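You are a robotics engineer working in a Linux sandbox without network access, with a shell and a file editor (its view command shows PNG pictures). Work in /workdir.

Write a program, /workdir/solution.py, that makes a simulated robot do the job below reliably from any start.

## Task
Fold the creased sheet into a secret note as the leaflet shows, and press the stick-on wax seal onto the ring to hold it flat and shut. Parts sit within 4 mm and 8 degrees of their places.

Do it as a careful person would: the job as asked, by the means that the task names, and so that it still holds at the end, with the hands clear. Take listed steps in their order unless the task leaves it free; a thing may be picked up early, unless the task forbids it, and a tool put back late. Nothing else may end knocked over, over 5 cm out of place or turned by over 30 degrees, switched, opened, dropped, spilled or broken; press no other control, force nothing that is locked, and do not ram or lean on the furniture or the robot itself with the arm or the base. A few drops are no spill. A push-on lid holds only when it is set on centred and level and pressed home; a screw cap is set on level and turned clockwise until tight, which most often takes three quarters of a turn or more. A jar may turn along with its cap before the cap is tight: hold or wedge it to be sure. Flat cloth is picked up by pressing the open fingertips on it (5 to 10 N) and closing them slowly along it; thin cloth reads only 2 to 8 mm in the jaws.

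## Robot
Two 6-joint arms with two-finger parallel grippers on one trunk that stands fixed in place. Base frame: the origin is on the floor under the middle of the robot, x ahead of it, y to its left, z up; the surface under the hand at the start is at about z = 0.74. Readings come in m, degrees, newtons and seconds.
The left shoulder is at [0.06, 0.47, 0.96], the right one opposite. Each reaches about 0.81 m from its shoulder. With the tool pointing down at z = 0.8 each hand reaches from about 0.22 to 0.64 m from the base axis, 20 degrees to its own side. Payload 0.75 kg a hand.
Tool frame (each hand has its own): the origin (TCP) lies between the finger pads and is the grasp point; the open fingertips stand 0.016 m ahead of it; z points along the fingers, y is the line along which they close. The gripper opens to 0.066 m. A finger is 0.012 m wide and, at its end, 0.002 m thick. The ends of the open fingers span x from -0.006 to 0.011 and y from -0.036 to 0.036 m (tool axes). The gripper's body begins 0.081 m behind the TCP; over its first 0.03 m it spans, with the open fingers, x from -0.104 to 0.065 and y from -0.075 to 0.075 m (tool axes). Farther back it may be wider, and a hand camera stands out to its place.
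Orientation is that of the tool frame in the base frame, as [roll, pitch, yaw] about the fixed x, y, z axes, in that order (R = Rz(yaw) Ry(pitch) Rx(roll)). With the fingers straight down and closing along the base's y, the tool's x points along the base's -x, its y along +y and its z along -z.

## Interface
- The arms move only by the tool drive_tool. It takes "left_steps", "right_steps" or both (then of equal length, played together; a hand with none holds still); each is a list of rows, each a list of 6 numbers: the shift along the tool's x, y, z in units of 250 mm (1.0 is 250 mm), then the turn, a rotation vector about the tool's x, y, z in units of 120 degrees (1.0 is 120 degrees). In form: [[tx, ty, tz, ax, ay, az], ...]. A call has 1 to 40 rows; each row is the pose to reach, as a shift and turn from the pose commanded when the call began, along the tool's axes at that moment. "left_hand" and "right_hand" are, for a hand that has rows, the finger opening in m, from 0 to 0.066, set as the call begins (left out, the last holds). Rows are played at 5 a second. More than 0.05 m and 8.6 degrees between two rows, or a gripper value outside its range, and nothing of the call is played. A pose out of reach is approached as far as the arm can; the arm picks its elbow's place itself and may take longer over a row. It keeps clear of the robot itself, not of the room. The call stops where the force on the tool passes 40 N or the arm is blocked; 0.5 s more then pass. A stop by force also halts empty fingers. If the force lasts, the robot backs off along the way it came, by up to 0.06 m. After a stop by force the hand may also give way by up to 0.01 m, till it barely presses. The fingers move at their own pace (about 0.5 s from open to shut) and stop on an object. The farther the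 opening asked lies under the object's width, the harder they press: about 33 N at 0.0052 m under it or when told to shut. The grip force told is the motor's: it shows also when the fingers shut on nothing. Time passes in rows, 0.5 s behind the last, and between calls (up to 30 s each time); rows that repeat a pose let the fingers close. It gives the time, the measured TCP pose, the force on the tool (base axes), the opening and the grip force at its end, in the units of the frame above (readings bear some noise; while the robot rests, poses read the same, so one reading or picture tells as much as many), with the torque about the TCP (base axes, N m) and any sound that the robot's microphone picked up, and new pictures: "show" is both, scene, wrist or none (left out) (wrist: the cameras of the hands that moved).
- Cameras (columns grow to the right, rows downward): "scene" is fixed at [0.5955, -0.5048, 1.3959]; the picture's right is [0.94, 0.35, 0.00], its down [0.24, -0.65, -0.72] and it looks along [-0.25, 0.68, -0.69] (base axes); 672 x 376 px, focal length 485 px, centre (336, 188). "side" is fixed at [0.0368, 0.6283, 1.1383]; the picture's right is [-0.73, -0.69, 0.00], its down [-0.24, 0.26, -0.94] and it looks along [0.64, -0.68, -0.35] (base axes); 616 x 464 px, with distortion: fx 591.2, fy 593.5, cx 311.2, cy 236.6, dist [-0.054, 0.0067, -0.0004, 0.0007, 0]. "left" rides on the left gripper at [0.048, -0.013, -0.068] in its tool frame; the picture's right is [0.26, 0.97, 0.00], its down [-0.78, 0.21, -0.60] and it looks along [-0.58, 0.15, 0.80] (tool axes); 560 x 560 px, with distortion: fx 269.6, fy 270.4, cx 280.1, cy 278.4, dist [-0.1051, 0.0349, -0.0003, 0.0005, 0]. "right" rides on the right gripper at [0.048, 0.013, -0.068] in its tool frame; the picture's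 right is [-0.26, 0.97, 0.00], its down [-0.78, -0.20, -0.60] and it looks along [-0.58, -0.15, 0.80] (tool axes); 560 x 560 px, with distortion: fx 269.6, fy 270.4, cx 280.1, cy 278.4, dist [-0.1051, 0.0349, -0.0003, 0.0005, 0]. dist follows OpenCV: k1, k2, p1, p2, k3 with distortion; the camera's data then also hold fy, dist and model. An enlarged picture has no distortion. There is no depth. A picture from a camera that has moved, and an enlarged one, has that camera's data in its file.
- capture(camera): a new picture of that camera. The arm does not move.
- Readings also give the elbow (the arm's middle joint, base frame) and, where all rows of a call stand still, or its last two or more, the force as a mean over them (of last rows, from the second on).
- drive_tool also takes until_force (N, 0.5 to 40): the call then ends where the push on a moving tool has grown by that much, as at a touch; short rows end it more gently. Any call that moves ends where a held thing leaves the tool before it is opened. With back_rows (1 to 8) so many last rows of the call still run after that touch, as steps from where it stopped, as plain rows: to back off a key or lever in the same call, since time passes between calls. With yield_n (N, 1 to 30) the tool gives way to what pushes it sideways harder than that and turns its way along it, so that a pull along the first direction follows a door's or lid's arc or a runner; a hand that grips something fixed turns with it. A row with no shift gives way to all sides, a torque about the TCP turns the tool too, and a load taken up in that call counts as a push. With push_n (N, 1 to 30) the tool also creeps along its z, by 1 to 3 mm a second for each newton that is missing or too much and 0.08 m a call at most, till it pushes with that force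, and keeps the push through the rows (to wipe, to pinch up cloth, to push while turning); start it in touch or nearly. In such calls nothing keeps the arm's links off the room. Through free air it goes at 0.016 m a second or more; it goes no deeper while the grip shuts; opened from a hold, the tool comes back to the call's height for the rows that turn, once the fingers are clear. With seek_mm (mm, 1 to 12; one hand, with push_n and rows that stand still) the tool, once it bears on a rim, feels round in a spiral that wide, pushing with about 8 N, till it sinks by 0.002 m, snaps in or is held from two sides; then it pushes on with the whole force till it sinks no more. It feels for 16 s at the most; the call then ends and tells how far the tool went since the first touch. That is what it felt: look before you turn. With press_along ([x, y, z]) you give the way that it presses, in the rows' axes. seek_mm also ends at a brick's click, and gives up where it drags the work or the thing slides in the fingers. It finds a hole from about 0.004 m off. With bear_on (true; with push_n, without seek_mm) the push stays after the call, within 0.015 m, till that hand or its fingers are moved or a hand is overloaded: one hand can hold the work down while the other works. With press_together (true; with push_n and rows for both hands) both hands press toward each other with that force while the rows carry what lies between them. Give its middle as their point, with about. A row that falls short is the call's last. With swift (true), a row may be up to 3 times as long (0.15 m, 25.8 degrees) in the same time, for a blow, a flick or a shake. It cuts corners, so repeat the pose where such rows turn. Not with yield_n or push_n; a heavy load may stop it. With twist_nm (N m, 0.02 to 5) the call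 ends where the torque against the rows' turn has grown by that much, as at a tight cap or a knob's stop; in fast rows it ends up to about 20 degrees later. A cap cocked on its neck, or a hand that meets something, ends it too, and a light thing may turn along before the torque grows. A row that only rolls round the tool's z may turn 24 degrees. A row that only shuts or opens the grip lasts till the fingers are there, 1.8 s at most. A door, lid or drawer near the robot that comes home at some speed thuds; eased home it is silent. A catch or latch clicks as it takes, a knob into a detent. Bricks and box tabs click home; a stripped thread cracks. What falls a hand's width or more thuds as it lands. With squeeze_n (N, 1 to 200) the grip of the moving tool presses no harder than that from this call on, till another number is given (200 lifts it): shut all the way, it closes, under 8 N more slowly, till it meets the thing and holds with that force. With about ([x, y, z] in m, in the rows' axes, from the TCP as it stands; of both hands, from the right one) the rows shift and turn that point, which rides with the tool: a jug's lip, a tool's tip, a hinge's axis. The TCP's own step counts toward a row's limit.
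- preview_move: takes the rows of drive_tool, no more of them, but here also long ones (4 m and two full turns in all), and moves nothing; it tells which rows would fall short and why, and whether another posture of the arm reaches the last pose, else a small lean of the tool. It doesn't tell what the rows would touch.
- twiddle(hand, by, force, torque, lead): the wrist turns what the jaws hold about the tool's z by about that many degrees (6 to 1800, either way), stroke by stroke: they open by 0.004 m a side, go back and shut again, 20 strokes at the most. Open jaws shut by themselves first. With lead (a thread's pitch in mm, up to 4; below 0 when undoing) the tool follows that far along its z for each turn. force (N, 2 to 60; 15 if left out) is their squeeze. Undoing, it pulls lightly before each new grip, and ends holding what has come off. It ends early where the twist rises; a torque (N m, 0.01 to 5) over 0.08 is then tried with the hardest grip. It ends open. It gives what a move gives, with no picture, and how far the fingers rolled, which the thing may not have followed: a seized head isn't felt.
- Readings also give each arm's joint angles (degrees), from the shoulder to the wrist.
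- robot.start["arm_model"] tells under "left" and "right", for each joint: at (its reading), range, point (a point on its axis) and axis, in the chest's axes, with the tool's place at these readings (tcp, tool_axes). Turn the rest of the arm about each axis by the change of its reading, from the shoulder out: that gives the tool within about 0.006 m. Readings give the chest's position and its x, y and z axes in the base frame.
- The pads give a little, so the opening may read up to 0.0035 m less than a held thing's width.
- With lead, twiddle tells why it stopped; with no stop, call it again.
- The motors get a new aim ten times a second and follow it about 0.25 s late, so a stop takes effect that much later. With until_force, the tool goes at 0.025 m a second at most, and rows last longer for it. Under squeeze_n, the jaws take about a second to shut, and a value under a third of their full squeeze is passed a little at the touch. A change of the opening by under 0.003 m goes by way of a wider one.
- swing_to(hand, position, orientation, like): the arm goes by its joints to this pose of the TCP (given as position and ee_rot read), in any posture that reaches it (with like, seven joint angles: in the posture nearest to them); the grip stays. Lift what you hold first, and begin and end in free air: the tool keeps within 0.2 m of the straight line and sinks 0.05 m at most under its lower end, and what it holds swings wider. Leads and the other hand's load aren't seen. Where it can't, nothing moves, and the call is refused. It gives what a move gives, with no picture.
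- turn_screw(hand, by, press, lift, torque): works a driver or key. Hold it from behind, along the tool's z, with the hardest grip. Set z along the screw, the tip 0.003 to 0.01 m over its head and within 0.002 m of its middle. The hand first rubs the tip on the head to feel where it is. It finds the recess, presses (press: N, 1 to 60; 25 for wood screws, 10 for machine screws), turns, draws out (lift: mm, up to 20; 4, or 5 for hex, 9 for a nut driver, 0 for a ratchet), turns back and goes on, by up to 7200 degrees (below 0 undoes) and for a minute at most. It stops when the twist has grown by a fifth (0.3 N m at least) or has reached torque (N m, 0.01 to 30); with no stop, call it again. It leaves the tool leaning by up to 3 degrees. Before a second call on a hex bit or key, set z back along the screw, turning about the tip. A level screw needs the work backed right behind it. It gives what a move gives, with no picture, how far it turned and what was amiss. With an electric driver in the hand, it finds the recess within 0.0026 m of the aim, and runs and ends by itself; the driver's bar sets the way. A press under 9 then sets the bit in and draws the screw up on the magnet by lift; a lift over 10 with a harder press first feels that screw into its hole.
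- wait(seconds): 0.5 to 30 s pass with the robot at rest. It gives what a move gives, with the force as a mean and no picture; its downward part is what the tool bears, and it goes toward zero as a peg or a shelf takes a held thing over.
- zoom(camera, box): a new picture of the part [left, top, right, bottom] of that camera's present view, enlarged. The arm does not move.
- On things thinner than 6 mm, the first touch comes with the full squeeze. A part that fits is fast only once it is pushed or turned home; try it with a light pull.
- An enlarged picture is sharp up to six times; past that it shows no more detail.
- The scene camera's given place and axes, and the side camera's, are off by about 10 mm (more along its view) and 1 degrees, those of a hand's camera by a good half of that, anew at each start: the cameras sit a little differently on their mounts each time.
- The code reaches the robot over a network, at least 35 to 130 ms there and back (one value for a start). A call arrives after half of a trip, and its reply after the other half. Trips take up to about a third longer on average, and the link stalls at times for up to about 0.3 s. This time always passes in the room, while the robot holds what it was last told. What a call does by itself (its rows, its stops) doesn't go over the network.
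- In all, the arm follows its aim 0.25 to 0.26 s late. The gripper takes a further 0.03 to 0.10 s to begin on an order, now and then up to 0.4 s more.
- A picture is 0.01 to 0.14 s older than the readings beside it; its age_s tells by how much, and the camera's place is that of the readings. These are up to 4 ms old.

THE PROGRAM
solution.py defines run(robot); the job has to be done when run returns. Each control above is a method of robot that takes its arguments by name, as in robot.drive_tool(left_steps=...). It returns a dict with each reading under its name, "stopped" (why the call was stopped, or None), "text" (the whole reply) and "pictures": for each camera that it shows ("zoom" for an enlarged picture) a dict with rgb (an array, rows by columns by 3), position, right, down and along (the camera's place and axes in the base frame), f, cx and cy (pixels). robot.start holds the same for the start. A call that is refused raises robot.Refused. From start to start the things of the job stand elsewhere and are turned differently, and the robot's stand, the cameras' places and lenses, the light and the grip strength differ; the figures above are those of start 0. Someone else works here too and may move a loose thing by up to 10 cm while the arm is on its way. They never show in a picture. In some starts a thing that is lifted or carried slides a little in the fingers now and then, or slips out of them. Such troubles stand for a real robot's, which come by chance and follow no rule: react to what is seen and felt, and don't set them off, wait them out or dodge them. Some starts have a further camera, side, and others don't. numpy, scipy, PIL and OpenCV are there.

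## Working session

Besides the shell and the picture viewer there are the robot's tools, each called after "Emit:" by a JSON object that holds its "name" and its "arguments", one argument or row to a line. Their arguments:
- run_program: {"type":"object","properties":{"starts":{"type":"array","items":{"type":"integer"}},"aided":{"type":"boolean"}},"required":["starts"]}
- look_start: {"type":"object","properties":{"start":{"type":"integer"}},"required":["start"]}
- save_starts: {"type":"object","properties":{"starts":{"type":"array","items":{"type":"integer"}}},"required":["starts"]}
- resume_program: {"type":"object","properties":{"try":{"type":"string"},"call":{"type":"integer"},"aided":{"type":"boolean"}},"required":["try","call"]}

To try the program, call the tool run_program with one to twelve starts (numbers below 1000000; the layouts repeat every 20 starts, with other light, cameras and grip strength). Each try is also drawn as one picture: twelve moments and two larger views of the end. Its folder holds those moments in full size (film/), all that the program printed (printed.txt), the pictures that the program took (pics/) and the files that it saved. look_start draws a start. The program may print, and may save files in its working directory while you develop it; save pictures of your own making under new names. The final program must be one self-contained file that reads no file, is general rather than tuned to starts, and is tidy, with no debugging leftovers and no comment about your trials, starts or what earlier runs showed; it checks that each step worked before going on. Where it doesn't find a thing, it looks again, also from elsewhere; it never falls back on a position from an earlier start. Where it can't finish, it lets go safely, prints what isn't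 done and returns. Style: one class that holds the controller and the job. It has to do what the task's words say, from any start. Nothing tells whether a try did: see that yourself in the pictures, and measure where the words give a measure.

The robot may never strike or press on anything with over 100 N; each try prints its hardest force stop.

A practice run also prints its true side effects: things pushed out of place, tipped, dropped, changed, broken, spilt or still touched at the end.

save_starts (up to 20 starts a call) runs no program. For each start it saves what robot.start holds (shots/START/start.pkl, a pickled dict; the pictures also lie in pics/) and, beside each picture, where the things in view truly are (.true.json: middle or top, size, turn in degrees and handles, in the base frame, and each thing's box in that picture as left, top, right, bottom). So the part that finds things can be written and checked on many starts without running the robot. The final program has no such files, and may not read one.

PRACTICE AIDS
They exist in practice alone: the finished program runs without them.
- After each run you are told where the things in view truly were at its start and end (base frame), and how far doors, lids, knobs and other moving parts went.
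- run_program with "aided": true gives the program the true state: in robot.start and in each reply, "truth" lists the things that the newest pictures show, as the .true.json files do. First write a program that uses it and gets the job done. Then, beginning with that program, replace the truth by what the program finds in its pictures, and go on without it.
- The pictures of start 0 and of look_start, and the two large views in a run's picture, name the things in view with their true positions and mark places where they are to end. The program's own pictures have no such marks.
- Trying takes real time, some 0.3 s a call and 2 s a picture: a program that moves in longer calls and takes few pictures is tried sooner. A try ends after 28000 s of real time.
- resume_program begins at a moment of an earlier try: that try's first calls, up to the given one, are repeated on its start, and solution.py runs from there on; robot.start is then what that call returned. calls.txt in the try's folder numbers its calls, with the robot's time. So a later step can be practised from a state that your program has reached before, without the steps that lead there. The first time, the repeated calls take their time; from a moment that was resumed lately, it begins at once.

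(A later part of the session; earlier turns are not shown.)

Emit:
{"name": "run_program", "arguments": {
  "starts": [1000,1001,1002,1003,1004,1005,1006,1007,1008,1009],
  "aided": false
}}

```text
start 1000: the program ran to its end; ended at 1129 s after 545 calls; force stops 0; side effects: none; picture: runs/053_start1000/film.png
truly, at the start (base frame, m): creased sheet middle [0.486, 0.108, 0.74], turned 97.0 degrees; stick-on wax seal middle [0.503, -0.147, 0.787], turned -65.0 degrees; creased sheet hem middle [0.414, 0.1, 0.749], turned to 19.9 degrees (shut 180.0, open 0.0); seal holder middle [0.531, -0.133, 0.762], turned -65.0 degrees; creased sheet right corner middle [0.563, 0.236, 0.751], turned to -16.0 degrees (shut -180.0, open 0.0); grooved post middle [0.315, -0.365, 0.785], turned 0.0 degrees; creased sheet front flap middle [0.561, 0.118, 0.75], turned to 17.8 degrees (shut 180.0, open 0.0); grooved post middle [0.38, -0.365, 0.785], turned -180.0 degrees; creased sheet left corner middle [0.592, 0.003, 0.751], turned to -16.0 degrees (shut -180.0, open 0.0); grooved post middle [0.315, -0.43, 0.785], turned -90.0 degrees; grooved post middle [0.38, -0.43, 0.785], turned -90.0 degrees; leaflet middle [0.728, 0.113, 0.873], turned -86.0 degrees; post box roof middle [0.51, -0.395, 0.765], turned -90.0 degrees
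truly, at the end (base frame, m): creased sheet middle [0.348, 0.018, 0.74], turned 7.0 degrees; stick-on wax seal middle [0.351, 0.002, 0.744], turned 7.0 degrees; grooved post middle [0.315, -0.365, 0.785], turned 0.0 degrees; grooved post middle [0.38, -0.365, 0.785], turned -180.0 degrees; grooved post middle [0.315, -0.43, 0.785], turned -90.0 degrees; grooved post middle [0.38, -0.43, 0.785], turned -90.0 degrees; post box roof middle [0.51, -0.395, 0.765], turned -90.0 degrees; seal holder middle [0.531, -0.133, 0.762], turned -65.0 degrees; creased sheet hem middle [0.346, 0.037, 0.742], turned to 180.0 degrees (shut 180.0, open 0.0); post box base middle [0.435, -0.57, 0.75], turned -90.0 degrees; creased sheet left corner middle [0.256, -0.014, 0.741], turned to -179.9 degrees (shut -180.0, open 0.0); creased sheet front flap middle [0.35, 0.004, 0.741], turned to 180.0 degrees (shut 180.0, open 0.0); creased sheet right corner middle [0.445, 0.011, 0.741], turned to -179.9 degrees (shut -180.0, open 0.0)
truly, parts that move: creased sheet hem turns from 180 (shut) to 0 (open) degrees: 19.9 at the start, 18 to 180.1 on the way, 180 at the end; creased sheet right corner turns from -180 (shut) to 0 (open) degrees: -16 at the start, -180.1 to -16 on the way, -179.9 at the end; creased sheet front flap turns from 180 (shut) to 0 (open) degrees: 17.8 at the start, 16.7 to 180.1 on the way, 180 at the end; creased sheet left corner turns from -180 (shut) to 0 (open) degrees: -16 at the start, -180.1 to -16 on the way, -179.9 at the end

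start 1001: the program ran to its end; ended at 907 s after 435 calls; force stops 0; side effects: none; picture: runs/053_start1001/film.png
truly, at the start (base frame, m): creased sheet middle [0.404, 0.055, 0.74], turned -58.0 degrees; stick-on wax seal middle [0.388, -0.222, 0.787], turned -105.0 degrees; seal holder middle [0.418, -0.23, 0.762], turned -105.0 degrees; creased sheet left corner middle [0.263, 0.105, 0.751], turned to -16.0 degrees (shut -180.0, open 0.0); creased sheet front flap middle [0.34, 0.015, 0.75], turned to 17.8 degrees (shut 180.0, open 0.0); creased sheet right corner middle [0.388, -0.094, 0.751], turned to -16.0 degrees (shut -180.0, open 0.0); creased sheet hem middle [0.465, 0.093, 0.749], turned to 19.9 degrees (shut 180.0, open 0.0); grooved post middle [0.33, -0.465, 0.785], turned 180.0 degrees; grooved post middle [0.265, -0.465, 0.785], turned 0.0 degrees; leaflet middle [0.681, -0.048, 0.873], turned -98.0 degrees; grooved post middle [0.33, -0.53, 0.785], turned -90.0 degrees; post box roof middle [0.46, -0.495, 0.765], turned -90.0 degrees; grooved post middle [0.265, -0.53, 0.785], turned -90.0 degrees
truly, at the end (base frame, m): creased sheet middle [0.332, 0.041, 0.74], turned 0.0 degrees; stick-on wax seal middle [0.331, 0.023, 0.744], turned 0.0 degrees; grooved post middle [0.33, -0.465, 0.785], turned 180.0 degrees; seal holder middle [0.418, -0.23, 0.762], turned -105.0 degrees; grooved post middle [0.265, -0.465, 0.785], turned 0.0 degrees; grooved post middle [0.33, -0.53, 0.785], turned -90.0 degrees; grooved post middle [0.265, -0.53, 0.785], turned -90.0 degrees; post box roof middle [0.46, -0.495, 0.765], turned -90.0 degrees; creased sheet hem middle [0.332, 0.06, 0.742], turned to 180.0 degrees (shut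 180.0, open 0.0); creased sheet front flap middle [0.332, 0.026, 0.741], turned to 180.0 degrees (shut 180.0, open 0.0); creased sheet left corner middle [0.237, 0.021, 0.741], turned to -179.8 degrees (shut -180.0, open 0.0); creased sheet right corner middle [0.428, 0.021, 0.741], turned to -179.8 degrees (shut -180.0, open 0.0); post box base middle [0.385, -0.67, 0.75], turned -90.0 degrees
truly, parts that move: creased sheet left corner turns from -180 (shut) to 0 (open) degrees: -16 at the start, -180.1 to -16 on the way, -179.8 at the end; creased sheet front flap turns from 180 (shut) to 0 (open) degrees: 17.8 at the start, 17.8 to 180.1 on the way, 180 at the end; creased sheet right corner turns from -180 (shut) to 0 (open) degrees: -16 at the start, -180.1 to -16 on the way, -179.8 at the end; creased sheet hem turns from 180 (shut) to 0 (open) degrees: 19.9 at the start, 19.3 to 180.1 on the way, 180 at the end

start 1002: the program ran to its end; ended at 835 s after 406 calls; force stops 0; side effects: none; picture: runs/053_start1002/film.png
truly, at the start (base frame, m): creased sheet middle [0.408, 0.105, 0.74], turned -143.0 degrees; stick-on wax seal middle [0.411, -0.096, 0.787], turned -121.0 degrees; creased sheet front flap middle [0.363, 0.166, 0.75], turned to 17.8 degrees (shut 180.0, open 0.0); creased sheet left corner middle [0.447, 0.25, 0.751], turned to -16.0 degrees (shut -180.0, open 0.0); creased sheet right corner middle [0.258, 0.11, 0.751], turned to -16.0 degrees (shut -180.0, open 0.0); creased sheet hem middle [0.451, 0.048, 0.749], turned to 19.9 degrees (shut 180.0, open 0.0); seal holder middle [0.438, -0.112, 0.762], turned -121.0 degrees; grooved post middle [0.315, -0.315, 0.785], turned 0.0 degrees; grooved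 post middle [0.38, -0.315, 0.785], turned -180.0 degrees; leaflet middle [0.754, 0.173, 0.873], turned -92.0 degrees; grooved post middle [0.315, -0.38, 0.785], turned -90.0 degrees; grooved post middle [0.38, -0.38, 0.785], turned -90.0 degrees
truly, at the end (base frame, m): creased sheet middle [0.357, 0.024, 0.74], turned 6.0 degrees; stick-on wax seal middle [0.358, 0.007, 0.744], turned 6.0 degrees; grooved post middle [0.315, -0.315, 0.785], turned 0.0 degrees; grooved post middle [0.38, -0.315, 0.785], turned -180.0 degrees; grooved post middle [0.315, -0.38, 0.785], turned -90.0 degrees; grooved post middle [0.38, -0.38, 0.785], turned -90.0 degrees; post box roof middle [0.51, -0.345, 0.765], turned -90.0 degrees; seal holder middle [0.438, -0.112, 0.762], turned -121.0 degrees; post box base middle [0.435, -0.52, 0.75], turned -90.0 degrees; creased sheet hem middle [0.355, 0.043, 0.742], turned to 180.0 degrees (shut 180.0, open 0.0); creased sheet front flap middle [0.358, 0.01, 0.741], turned to 179.9 degrees (shut 180.0, open 0.0); creased sheet left corner middle [0.264, -0.006, 0.741], turned to -180.0 degrees (shut -180.0, open 0.0); creased sheet right corner middle [0.454, 0.015, 0.741], turned to -180.0 degrees (shut -180.0, open 0.0); slotted wall middle [0.328, -0.705, 0.783], turned -90.0 degrees; plywood wall middle [0.366, -0.705, 0.783], turned -90.0 degrees; plywood wall middle [0.404, -0.705, 0.783], turned -90.0 degrees
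truly, parts that move: creased sheet front flap turns from 180 (shut) to 0 (open) degrees: 17.8 at the start, 17.8 to 180.1 on the way, 179.9 at the end; creased sheet left corner turns from -180 (shut) to 0 (open) degrees: -16 at the start, -180.1 to -16 on the way, -180 at the end; creased sheet right corner turns from -180 (shut) to 0 (open) degrees: -16 at the start, -180.1 to -15.9 on the way, -180 at the end; creased sheet hem turns from 180 (shut) to 0 (open) degrees: 19.9 at the start, 19.2 to 180.1 on the way, 180 at the end

start 1003: the program ran to its end; ended at 918 s after 488 calls; force stops 0; side effects: none; picture: runs/053_start1003/film.png
truly, at the start (base frame, m): creased sheet middle [0.438, 0.161, 0.74], turned -94.0 degrees; stick-on wax seal middle [0.276, -0.177, 0.787], turned -64.0 degrees; creased sheet left corner middle [0.352, 0.284, 0.751], turned to -16.0 degrees (shut -180.0, open 0.0); creased sheet hem middle [0.509, 0.156, 0.749], turned to 19.9 degrees (shut 180.0, open 0.0); creased sheet front flap middle [0.362, 0.166, 0.75], turned to 17.8 degrees (shut 180.0, open 0.0); seal holder middle [0.304, -0.163, 0.762], turned -64.0 degrees; creased sheet right corner middle [0.338, 0.049, 0.751], turned to -16.0 degrees (shut -180.0, open 0.0); grooved post middle [0.265, -0.365, 0.785], turned 0.0 degrees; grooved post middle [0.33, -0.365, 0.785], turned 180.0 degrees; grooved post middle [0.265, -0.43, 0.785], turned -90.0 degrees; grooved post middle [0.33, -0.43, 0.785], turned -90.0 degrees
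truly, at the end (base frame, m): creased sheet middle [0.339, 0.017, 0.74], turned 2.0 degrees; stick-on wax seal middle [0.339, 0.0, 0.744], turned 2.0 degrees; grooved post middle [0.33, -0.365, 0.785], turned 180.0 degrees; grooved post middle [0.265, -0.365, 0.785], turned 0.0 degrees; grooved post middle [0.33, -0.43, 0.785], turned -90.0 degrees; grooved post middle [0.265, -0.43, 0.785], turned -90.0 degrees; seal holder middle [0.304, -0.163, 0.762], turned -64.0 degrees; post box roof middle [0.46, -0.395, 0.765], turned -90.0 degrees; post box base middle [0.385, -0.57, 0.75], turned -90.0 degrees; creased sheet hem middle [0.338, 0.036, 0.742], turned to 180.0 degrees (shut 180.0, open 0.0); creased sheet front flap middle [0.339, 0.003, 0.741], turned to 180.0 degrees (shut 180.0, open 0.0); creased sheet left corner middle [0.244, -0.006, 0.741], turned to -179.9 degrees (shut -180.0, open 0.0); creased sheet right corner middle [0.435, 0.001, 0.741], turned to -179.9 degrees (shut -180.0, open 0.0)
truly, parts that move: creased sheet left corner turns from -180 (shut) to 0 (open) degrees: -16 at the start, -180.1 to -16 on the way, -179.9 at the end; creased sheet hem turns from 180 (shut) to 0 (open) degrees: 19.9 at the start, 19.2 to 180.1 on the way, 180 at the end; creased sheet front flap turns from 180 (shut) to 0 (open) degrees: 17.8 at the start, 17.8 to 180.1 on the way, 180 at the end; creased sheet right corner turns from -180 (shut) to 0 (open) degrees: -16 at the start, -180.1 to -16 on the way, -179.9 at the end

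start 1004: the program ran to its end; ended at 962 s after 493 calls; force stops 0; side effects: none; picture: runs/053_start1004/film.png
truly, at the start (base frame, m): creased sheet middle [0.398, 0.09, 0.74], turned -115.0 degrees; stick-on wax seal middle [0.441, -0.123, 0.787], turned -107.0 degrees; creased sheet left corner middle [0.364, 0.236, 0.751], turned to -16.0 degrees (shut -180.0, open 0.0); creased sheet front flap middle [0.329, 0.123, 0.75], turned to 17.8 degrees (shut 180.0, open 0.0); creased sheet hem middle [0.463, 0.06, 0.749], turned to 19.9 degrees (shut 180.0, open 0.0); seal holder middle [0.471, -0.132, 0.762], turned -107.0 degrees; creased sheet right corner middle [0.264, 0.024, 0.751], turned to -16.0 degrees (shut -180.0, open 0.0); grooved post middle [0.33, -0.415, 0.785], turned 180.0 degrees; leaflet middle [0.685, 0.013, 0.873], turned -78.0 degrees; grooved post middle [0.265, -0.415, 0.785], turned 0.0 degrees; grooved post middle [0.33, -0.48, 0.785], turned -90.0 degrees; grooved post middle [0.265, -0.48, 0.785], turned -90.0 degrees; post box roof middle [0.46, -0.445, 0.765], turned -90.0 degrees
truly, at the end (base frame, m): creased sheet middle [0.343, 0.048, 0.74], turned -1.0 degrees; stick-on wax seal middle [0.342, 0.03, 0.744], turned -1.0 degrees; grooved post middle [0.33, -0.415, 0.785], turned 180.0 degrees; grooved post middle [0.265, -0.415, 0.785], turned 0.0 degrees; grooved post middle [0.33, -0.48, 0.785], turned -90.0 degrees; grooved post middle [0.265, -0.48, 0.785], turned -90.0 degrees; post box roof middle [0.46, -0.445, 0.765], turned -90.0 degrees; seal holder middle [0.471, -0.132, 0.762], turned -107.0 degrees; creased sheet hem middle [0.343, 0.067, 0.742], turned to 180.0 degrees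 (shut 180.0, open 0.0); creased sheet front flap middle [0.343, 0.033, 0.741], turned to 180.0 degrees (shut 180.0, open 0.0); creased sheet left corner middle [0.247, 0.029, 0.741], turned to -179.9 degrees (shut -180.0, open 0.0); creased sheet right corner middle [0.438, 0.027, 0.741], turned to -179.9 degrees (shut -180.0, open 0.0); post box base middle [0.385, -0.62, 0.75], turned -90.0 degrees
truly, parts that move: creased sheet left corner turns from -180 (shut) to 0 (open) degrees: -16 at the start, -180.1 to -16 on the way, -179.9 at the end; creased sheet front flap turns from 180 (shut) to 0 (open) degrees: 17.8 at the start, 17.8 to 180.1 on the way, 180 at the end; creased sheet hem turns from 180 (shut) to 0 (open) degrees: 19.9 at the start, 19.4 to 180.1 on the way, 180 at the end; creased sheet right corner turns from -180 (shut) to 0 (open) degrees: -16 at the start, -180.1 to -16 on the way, -179.9 at the end

start 1005: the program ran to its end; ended at 896 s after 462 calls; force stops 0; side effects: none; picture: runs/053_start1005/film.png
truly, at the start (base frame, m): creased sheet middle [0.427, 0.241, 0.74], turned -71.0 degrees; stick-on wax seal middle [0.382, -0.127, 0.787], turned -119.0 degrees; creased sheet left corner middle [0.301, 0.321, 0.751], turned to -16.0 degrees (shut -180.0, open 0.0); creased sheet front flap middle [0.356, 0.216, 0.75], turned to 17.8 degrees (shut 180.0, open 0.0); creased sheet hem middle [0.495, 0.265, 0.749], turned to 19.9 degrees (shut 180.0, open 0.0); creased sheet right corner middle [0.379, 0.1, 0.751], turned to -16.0 degrees (shut -180.0, open 0.0); seal holder middle [0.409, -0.142, 0.762], turned -119.0 degrees; grooved post middle [0.265, -0.315, 0.785], turned 0.0 degrees; grooved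 post middle [0.33, -0.315, 0.785], turned 180.0 degrees; grooved post middle [0.265, -0.38, 0.785], turned -90.0 degrees; grooved post middle [0.33, -0.38, 0.785], turned -90.0 degrees; leaflet middle [0.668, -0.014, 0.873], turned -99.0 degrees
truly, at the end (base frame, m): creased sheet middle [0.348, 0.021, 0.74], turned 1.0 degrees; stick-on wax seal middle [0.348, 0.004, 0.744], turned 1.0 degrees; grooved post middle [0.33, -0.315, 0.785], turned 180.0 degrees; grooved post middle [0.265, -0.315, 0.785], turned 0.0 degrees; grooved post middle [0.33, -0.38, 0.785], turned -90.0 degrees; grooved post middle [0.265, -0.38, 0.785], turned -90.0 degrees; post box roof middle [0.46, -0.345, 0.765], turned -90.0 degrees; seal holder middle [0.409, -0.142, 0.762], turned -119.0 degrees; post box base middle [0.385, -0.52, 0.75], turned -90.0 degrees; creased sheet hem middle [0.348, 0.04, 0.742], turned to 180.0 degrees (shut 180.0, open 0.0); creased sheet front flap middle [0.348, 0.006, 0.741], turned to 180.0 degrees (shut 180.0, open 0.0); creased sheet left corner middle [0.253, -0.002, 0.741], turned to -179.8 degrees (shut -180.0, open 0.0); creased sheet right corner middle [0.444, 0.003, 0.741], turned to -179.8 degrees (shut -180.0, open 0.0); plywood wall middle [0.316, -0.705, 0.783], turned -90.0 degrees; plywood wall middle [0.354, -0.705, 0.783], turned -90.0 degrees; slotted wall middle [0.278, -0.705, 0.783], turned -90.0 degrees
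truly, parts that move: creased sheet left corner turns from -180 (shut) to 0 (open) degrees: -16 at the start, -180.1 to -16 on the way, -179.8 at the end; creased sheet front flap turns from 180 (shut) to 0 (open) degrees: 17.8 at the start, 17.8 to 180.1 on the way, 180 at the end; creased sheet hem turns from 180 (shut) to 0 (open) degrees: 19.9 at the start, 19.4 to 180.1 on the way, 180 at the end; creased sheet right corner turns from -180 (shut) to 0 (open) degrees: -16 at the start, -180.1 to -16 on the way, -179.8 at the end

start 1006: the program ran to its end; ended at 985 s after 491 calls; force stops 0; side effects: none; picture: runs/053_start1006/film.png
truly, at the start (base frame, m): creased sheet middle [0.41, 0.028, 0.74], turned -90.0 degrees; stick-on wax seal middle [0.438, -0.18, 0.787], turned -73.0 degrees; seal holder middle [0.468, -0.171, 0.762], turned -73.0 degrees; grooved post middle [0.33, -0.365, 0.785], turned 180.0 degrees; post box roof middle [0.46, -0.395, 0.765], turned -90.0 degrees; grooved post middle [0.265, -0.365, 0.785], turned 0.0 degrees; grooved post middle [0.33, -0.43, 0.785], turned -90.0 degrees; creased sheet right corner middle [0.318, -0.089, 0.751], turned to -16.0 degrees (shut -180.0, open 0.0); creased sheet left corner middle [0.317, 0.145, 0.751], turned to -16.0 degrees (shut -180.0, open 0.0); grooved post middle [0.265, -0.43, 0.785], turned -90.0 degrees; creased sheet front flap middle [0.334, 0.028, 0.75], turned to 17.8 degrees (shut 180.0, open 0.0); creased sheet hem middle [0.482, 0.028, 0.749], turned to 19.9 degrees (shut 180.0, open 0.0); leaflet middle [0.634, 0.121, 0.873], turned -81.0 degrees; post box base middle [0.385, -0.57, 0.75], turned -90.0 degrees; leaflet middle [0.694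, -0.57, 0.873], turned -90.0 degrees
truly, at the end (base frame, m): creased sheet middle [0.336, 0.007, 0.74], turned -2.0 degrees; stick-on wax seal middle [0.335, -0.011, 0.744], turned -2.0 degrees; grooved post middle [0.33, -0.365, 0.785], turned 180.0 degrees; grooved post middle [0.265, -0.365, 0.785], turned 0.0 degrees; grooved post middle [0.33, -0.43, 0.785], turned -90.0 degrees; grooved post middle [0.265, -0.43, 0.785], turned -90.0 degrees; post box roof middle [0.46, -0.395, 0.765], turned -90.0 degrees; seal holder middle [0.468, -0.171, 0.762], turned -73.0 degrees; post box base middle [0.385, -0.57, 0.75], turned -90.0 degrees; creased sheet hem middle [0.336, 0.026, 0.742], turned to 180.0 degrees (shut 180.0, open 0.0); creased sheet front flap middle [0.335, -0.008, 0.741], turned to 180.0 degrees (shut 180.0, open 0.0); leaflet middle [0.634, 0.121, 0.873], turned -81.0 degrees; creased sheet left corner middle [0.239, -0.01, 0.741], turned to -179.8 degrees (shut -180.0, open 0.0); creased sheet right corner middle [0.43, -0.017, 0.741], turned to -179.8 degrees (shut -180.0, open 0.0)
truly, parts that move: creased sheet right corner turns from -180 (shut) to 0 (open) degrees: -16 at the start, -180.1 to -16 on the way, -179.8 at the end; creased sheet left corner turns from -180 (shut) to 0 (open) degrees: -16 at the start, -180.1 to -16 on the way, -179.8 at the end; creased sheet front flap turns from 180 (shut) to 0 (open) degrees: 17.8 at the start, 17.8 to 180.1 on the way, 180 at the end; creased sheet hem turns from 180 (shut) to 0 (open) degrees: 19.9 at the start, 19.6 to 180.1 on the way, 180 at the end

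start 1007: the program ran to its end; ended at 909 s after 471 calls; force stops 0; side effects: none; picture: runs/053_start1007/film.png
truly, at the start (base frame, m): creased sheet middle [0.48, 0.078, 0.74], turned 172.0 degrees; stick-on wax seal middle [0.493, -0.181, 0.787], turned -78.0 degrees; creased sheet right corner middle [0.377, 0.187, 0.751], turned to -16.0 degrees (shut -180.0, open 0.0); creased sheet hem middle [0.47, 0.008, 0.749], turned to 19.9 degrees (shut 180.0, open 0.0); creased sheet front flap middle [0.491, 0.154, 0.75], turned to 17.8 degrees (shut 180.0, open 0.0); seal holder middle [0.523, -0.175, 0.762], turned -78.0 degrees; grooved post middle [0.365, -0.365, 0.785], turned 0.0 degrees; grooved post middle [0.43, -0.365, 0.785], turned 180.0 degrees; creased sheet left corner middle [0.61, 0.154, 0.751], turned to -16.0 degrees (shut -180.0, open 0.0); grooved post middle [0.365, -0.43, 0.785], turned -90.0 degrees; grooved post middle [0.43, -0.43, 0.785], turned -90.0 degrees; post box roof middle [0.56, -0.395, 0.765], turned -90.0 degrees
truly, at the end (base frame, m): creased sheet middle [0.418, -0.028, 0.74], turned 2.0 degrees; stick-on wax seal middle [0.419, -0.045, 0.744], turned 3.0 degrees; grooved post middle [0.365, -0.365, 0.785], turned 0.0 degrees; grooved post middle [0.43, -0.365, 0.785], turned 180.0 degrees; grooved post middle [0.365, -0.43, 0.785], turned -90.0 degrees; grooved post middle [0.43, -0.43, 0.785], turned -90.0 degrees; seal holder middle [0.523, -0.175, 0.762], turned -78.0 degrees; post box roof middle [0.56, -0.395, 0.765], turned -90.0 degrees; creased sheet left corner middle [0.324, -0.052, 0.741], turned to -180.0 degrees (shut -180.0, open 0.0); creased sheet front flap middle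 [0.419, -0.043, 0.741], turned to 179.9 degrees (shut 180.0, open 0.0); post box base middle [0.485, -0.57, 0.75], turned -90.0 degrees; creased sheet hem middle [0.418, -0.009, 0.742], turned to 180.1 degrees (shut 180.0, open 0.0); creased sheet right corner middle [0.515, -0.045, 0.741], turned to -180.0 degrees (shut -180.0, open 0.0)
truly, parts that move: creased sheet right corner turns from -180 (shut) to 0 (open) degrees: -16 at the start, -180.1 to -16 on the way, -180 at the end; creased sheet hem turns from 180 (shut) to 0 (open) degrees: 19.9 at the start, 19 to 180.1 on the way, 180.1 at the end; creased sheet front flap turns from 180 (shut) to 0 (open) degrees: 17.8 at the start, 17.8 to 180.1 on the way, 179.9 at the end; creased sheet left corner turns from -180 (shut) to 0 (open) degrees: -16 at the start, -180.1 to -16 on the way, -180 at the end

start 1008: the program ran to its end; ended at 970 s after 487 calls; force stops 0; side effects: none; picture: runs/053_start1008/film.png
truly, at the start (base frame, m): creased sheet middle [0.427, 0.132, 0.74], turned -112.0 degrees; stick-on wax seal middle [0.417, -0.134, 0.787], turned -61.0 degrees; seal holder middle [0.444, -0.119, 0.762], turned -61.0 degrees; creased sheet left corner middle [0.384, 0.276, 0.751], turned to -16.0 degrees (shut -180.0, open 0.0); grooved post middle [0.38, -0.315, 0.785], turned 180.0 degrees; creased sheet front flap middle [0.357, 0.16, 0.75], turned to 17.9 degrees (shut 180.0, open 0.0); grooved post middle [0.315, -0.315, 0.785], turned 0.0 degrees; creased sheet hem middle [0.494, 0.106, 0.749], turned to 20.0 degrees (shut 180.0, open 0.0); grooved post middle [0.38, -0.38, 0.785], turned -90.0 degrees; creased sheet right corner middle [0.297, 0.058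, 0.751], turned to -16.0 degrees (shut -180.0, open 0.0); grooved post middle [0.315, -0.38, 0.785], turned -90.0 degrees; post box roof middle [0.51, -0.345, 0.765], turned -90.0 degrees; leaflet middle [0.674, 0.102, 0.873], turned -83.0 degrees; post box base middle [0.435, -0.52, 0.75], turned -90.0 degrees
truly, at the end (base frame, m): creased sheet middle [0.341, 0.045, 0.74], turned -1.0 degrees; stick-on wax seal middle [0.34, 0.028, 0.744], turned -2.0 degrees; grooved post middle [0.315, -0.315, 0.785], turned 0.0 degrees; grooved post middle [0.38, -0.315, 0.785], turned 180.0 degrees; grooved post middle [0.315, -0.38, 0.785], turned -90.0 degrees; grooved post middle [0.38, -0.38, 0.785], turned -90.0 degrees; post box roof middle [0.51, -0.345, 0.765], turned -90.0 degrees; seal holder middle [0.444, -0.118, 0.762], turned -62.0 degrees; post box base middle [0.435, -0.52, 0.75], turned -90.0 degrees; creased sheet hem middle [0.341, 0.064, 0.742], turned to 180.1 degrees (shut 180.0, open 0.0); creased sheet front flap middle [0.341, 0.03, 0.741], turned to 179.9 degrees (shut 180.0, open 0.0); creased sheet left corner middle [0.245, 0.027, 0.741], turned to -180.0 degrees (shut -180.0, open 0.0); creased sheet right corner middle [0.436, 0.023, 0.741], turned to -180.0 degrees (shut -180.0, open 0.0); leaflet middle [0.674, 0.102, 0.873], turned -83.0 degrees; slotted wall middle [0.328, -0.705, 0.783], turned -90.0 degrees; plywood wall middle [0.366, -0.705, 0.783], turned -90.0 degrees
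truly, parts that move: creased sheet left corner turns from -180 (shut) to 0 (open) degrees: -16 at the start, -180.1 to -16 on the way, -180 at the end; creased sheet front flap turns from 180 (shut) to 0 (open) degrees: 17.9 at the start, 17.9 to 180.1 on the way, 179.9 at the end; creased sheet hem turns from 180 (shut) to 0 (open) degrees: 20 at the start, 20 to 180.1 on the way, 180.1 at the end; creased sheet right corner turns from -180 (shut) to 0 (open) degrees: -16 at the start, -180.1 to -15.9 on the way, -180 at the end

start 1009: the program ran to its end; ended at 882 s after 462 calls; force stops 0; side effects: none; picture: runs/053_start1009/film.png
truly, at the start (base frame, m): creased sheet middle [0.424, 0.106, 0.74], turned -24.0 degrees; stick-on wax seal middle [0.434, -0.175, 0.787], turned -71.0 degrees; creased sheet left corner middle [0.279, 0.069, 0.751], turned to -16.0 degrees (shut -180.0, open 0.0); creased sheet front flap middle [0.392, 0.036, 0.75], turned to 17.8 degrees (shut 180.0, open 0.0); creased sheet hem middle [0.453, 0.171, 0.749], turned to 19.9 degrees (shut 180.0, open 0.0); creased sheet right corner middle [0.492, -0.027, 0.751], turned to -16.0 degrees (shut -180.0, open 0.0); seal holder middle [0.464, -0.165, 0.762], turned -71.0 degrees; grooved post middle [0.365, -0.365, 0.785], turned 0.0 degrees; grooved post middle [0.43, -0.365, 0.785], turned 180.0 degrees; grooved post middle [0.365, -0.43, 0.785], turned -90.0 degrees
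truly, at the end (base frame, m): creased sheet middle [0.402, -0.009, 0.74], turned -7.0 degrees; stick-on wax seal middle [0.399, -0.026, 0.744], turned -7.0 degrees; grooved post middle [0.365, -0.365, 0.785], turned 0.0 degrees; grooved post middle [0.43, -0.365, 0.785], turned 180.0 degrees; grooved post middle [0.365, -0.43, 0.785], turned -90.0 degrees; grooved post middle [0.43, -0.43, 0.785], turned -90.0 degrees; seal holder middle [0.464, -0.166, 0.762], turned -71.0 degrees; post box roof middle [0.56, -0.395, 0.765], turned -90.0 degrees; creased sheet left corner middle [0.305, -0.017, 0.741], turned to -180.0 degrees (shut -180.0, open 0.0); creased sheet front flap middle [0.4, -0.024, 0.741], turned to 179.9 degrees (shut 180.0, open 0.0); post box base middle [0.485, -0.57, 0.75], turned -90.0 degrees; creased sheet hem middle [0.405, 0.01, 0.742], turned to 180.1 degrees (shut 180.0, open 0.0); creased sheet right corner middle [0.495, -0.041, 0.741], turned to -180.0 degrees (shut -180.0, open 0.0)
truly, parts that move: creased sheet left corner turns from -180 (shut) to 0 (open) degrees: -16 at the start, -180.1 to -16 on the way, -180 at the end; creased sheet front flap turns from 180 (shut) to 0 (open) degrees: 17.8 at the start, 17.8 to 180.1 on the way, 179.9 at the end; creased sheet hem turns from 180 (shut) to 0 (open) degrees: 19.9 at the start, 19.1 to 180.1 on the way, 180.1 at the end; creased sheet right corner turns from -180 (shut) to 0 (open) degrees: -16 at the start, -180.1 to -16 on the way, -180 at the end
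```

```bash
cd /workdir; cmp core.py solution.py && echo same; ls runs/053_start1000; for d in runs/053_*; do echo "$d printed: $(wc -c < $d/printed.txt) swing_to: $(grep -c swing_to $d/calls.txt) other: $(awk 'NF>4' $d/calls.txt | head -3 | cut -c1-150 | tr '\n' '|')"; done; grep -n swing_to runs/053_start1000/calls.txt; ls runs/053_start1000/pics | tail -4
```

```text
same
calls.txt
film
film.png
pics
printed.txt
solution.py
runs/053_start1000 printed: 0 swing_to: 2 other: 
runs/053_start1001 printed: 0 swing_to: 2 other: 
runs/053_start1002 printed: 0 swing_to: 2 other: 
runs/053_start1003 printed: 0 swing_to: 2 other: 
runs/053_start1004 printed: 0 swing_to: 4 other: 
runs/053_start1005 printed: 0 swing_to: 2 other: 
runs/053_start1006 printed: 0 swing_to: 2 other: 
runs/053_start1007 printed: 0 swing_to: 2 other: 
runs/053_start1008 printed: 0 swing_to: 2 other: 
runs/053_start1009 printed: 0 swing_to: 2 other: 
2:2 2.6 s swing_to
5:5 8.5 s swing_to
596_left.json
596_left.png
600_right.json
600_right.png
```

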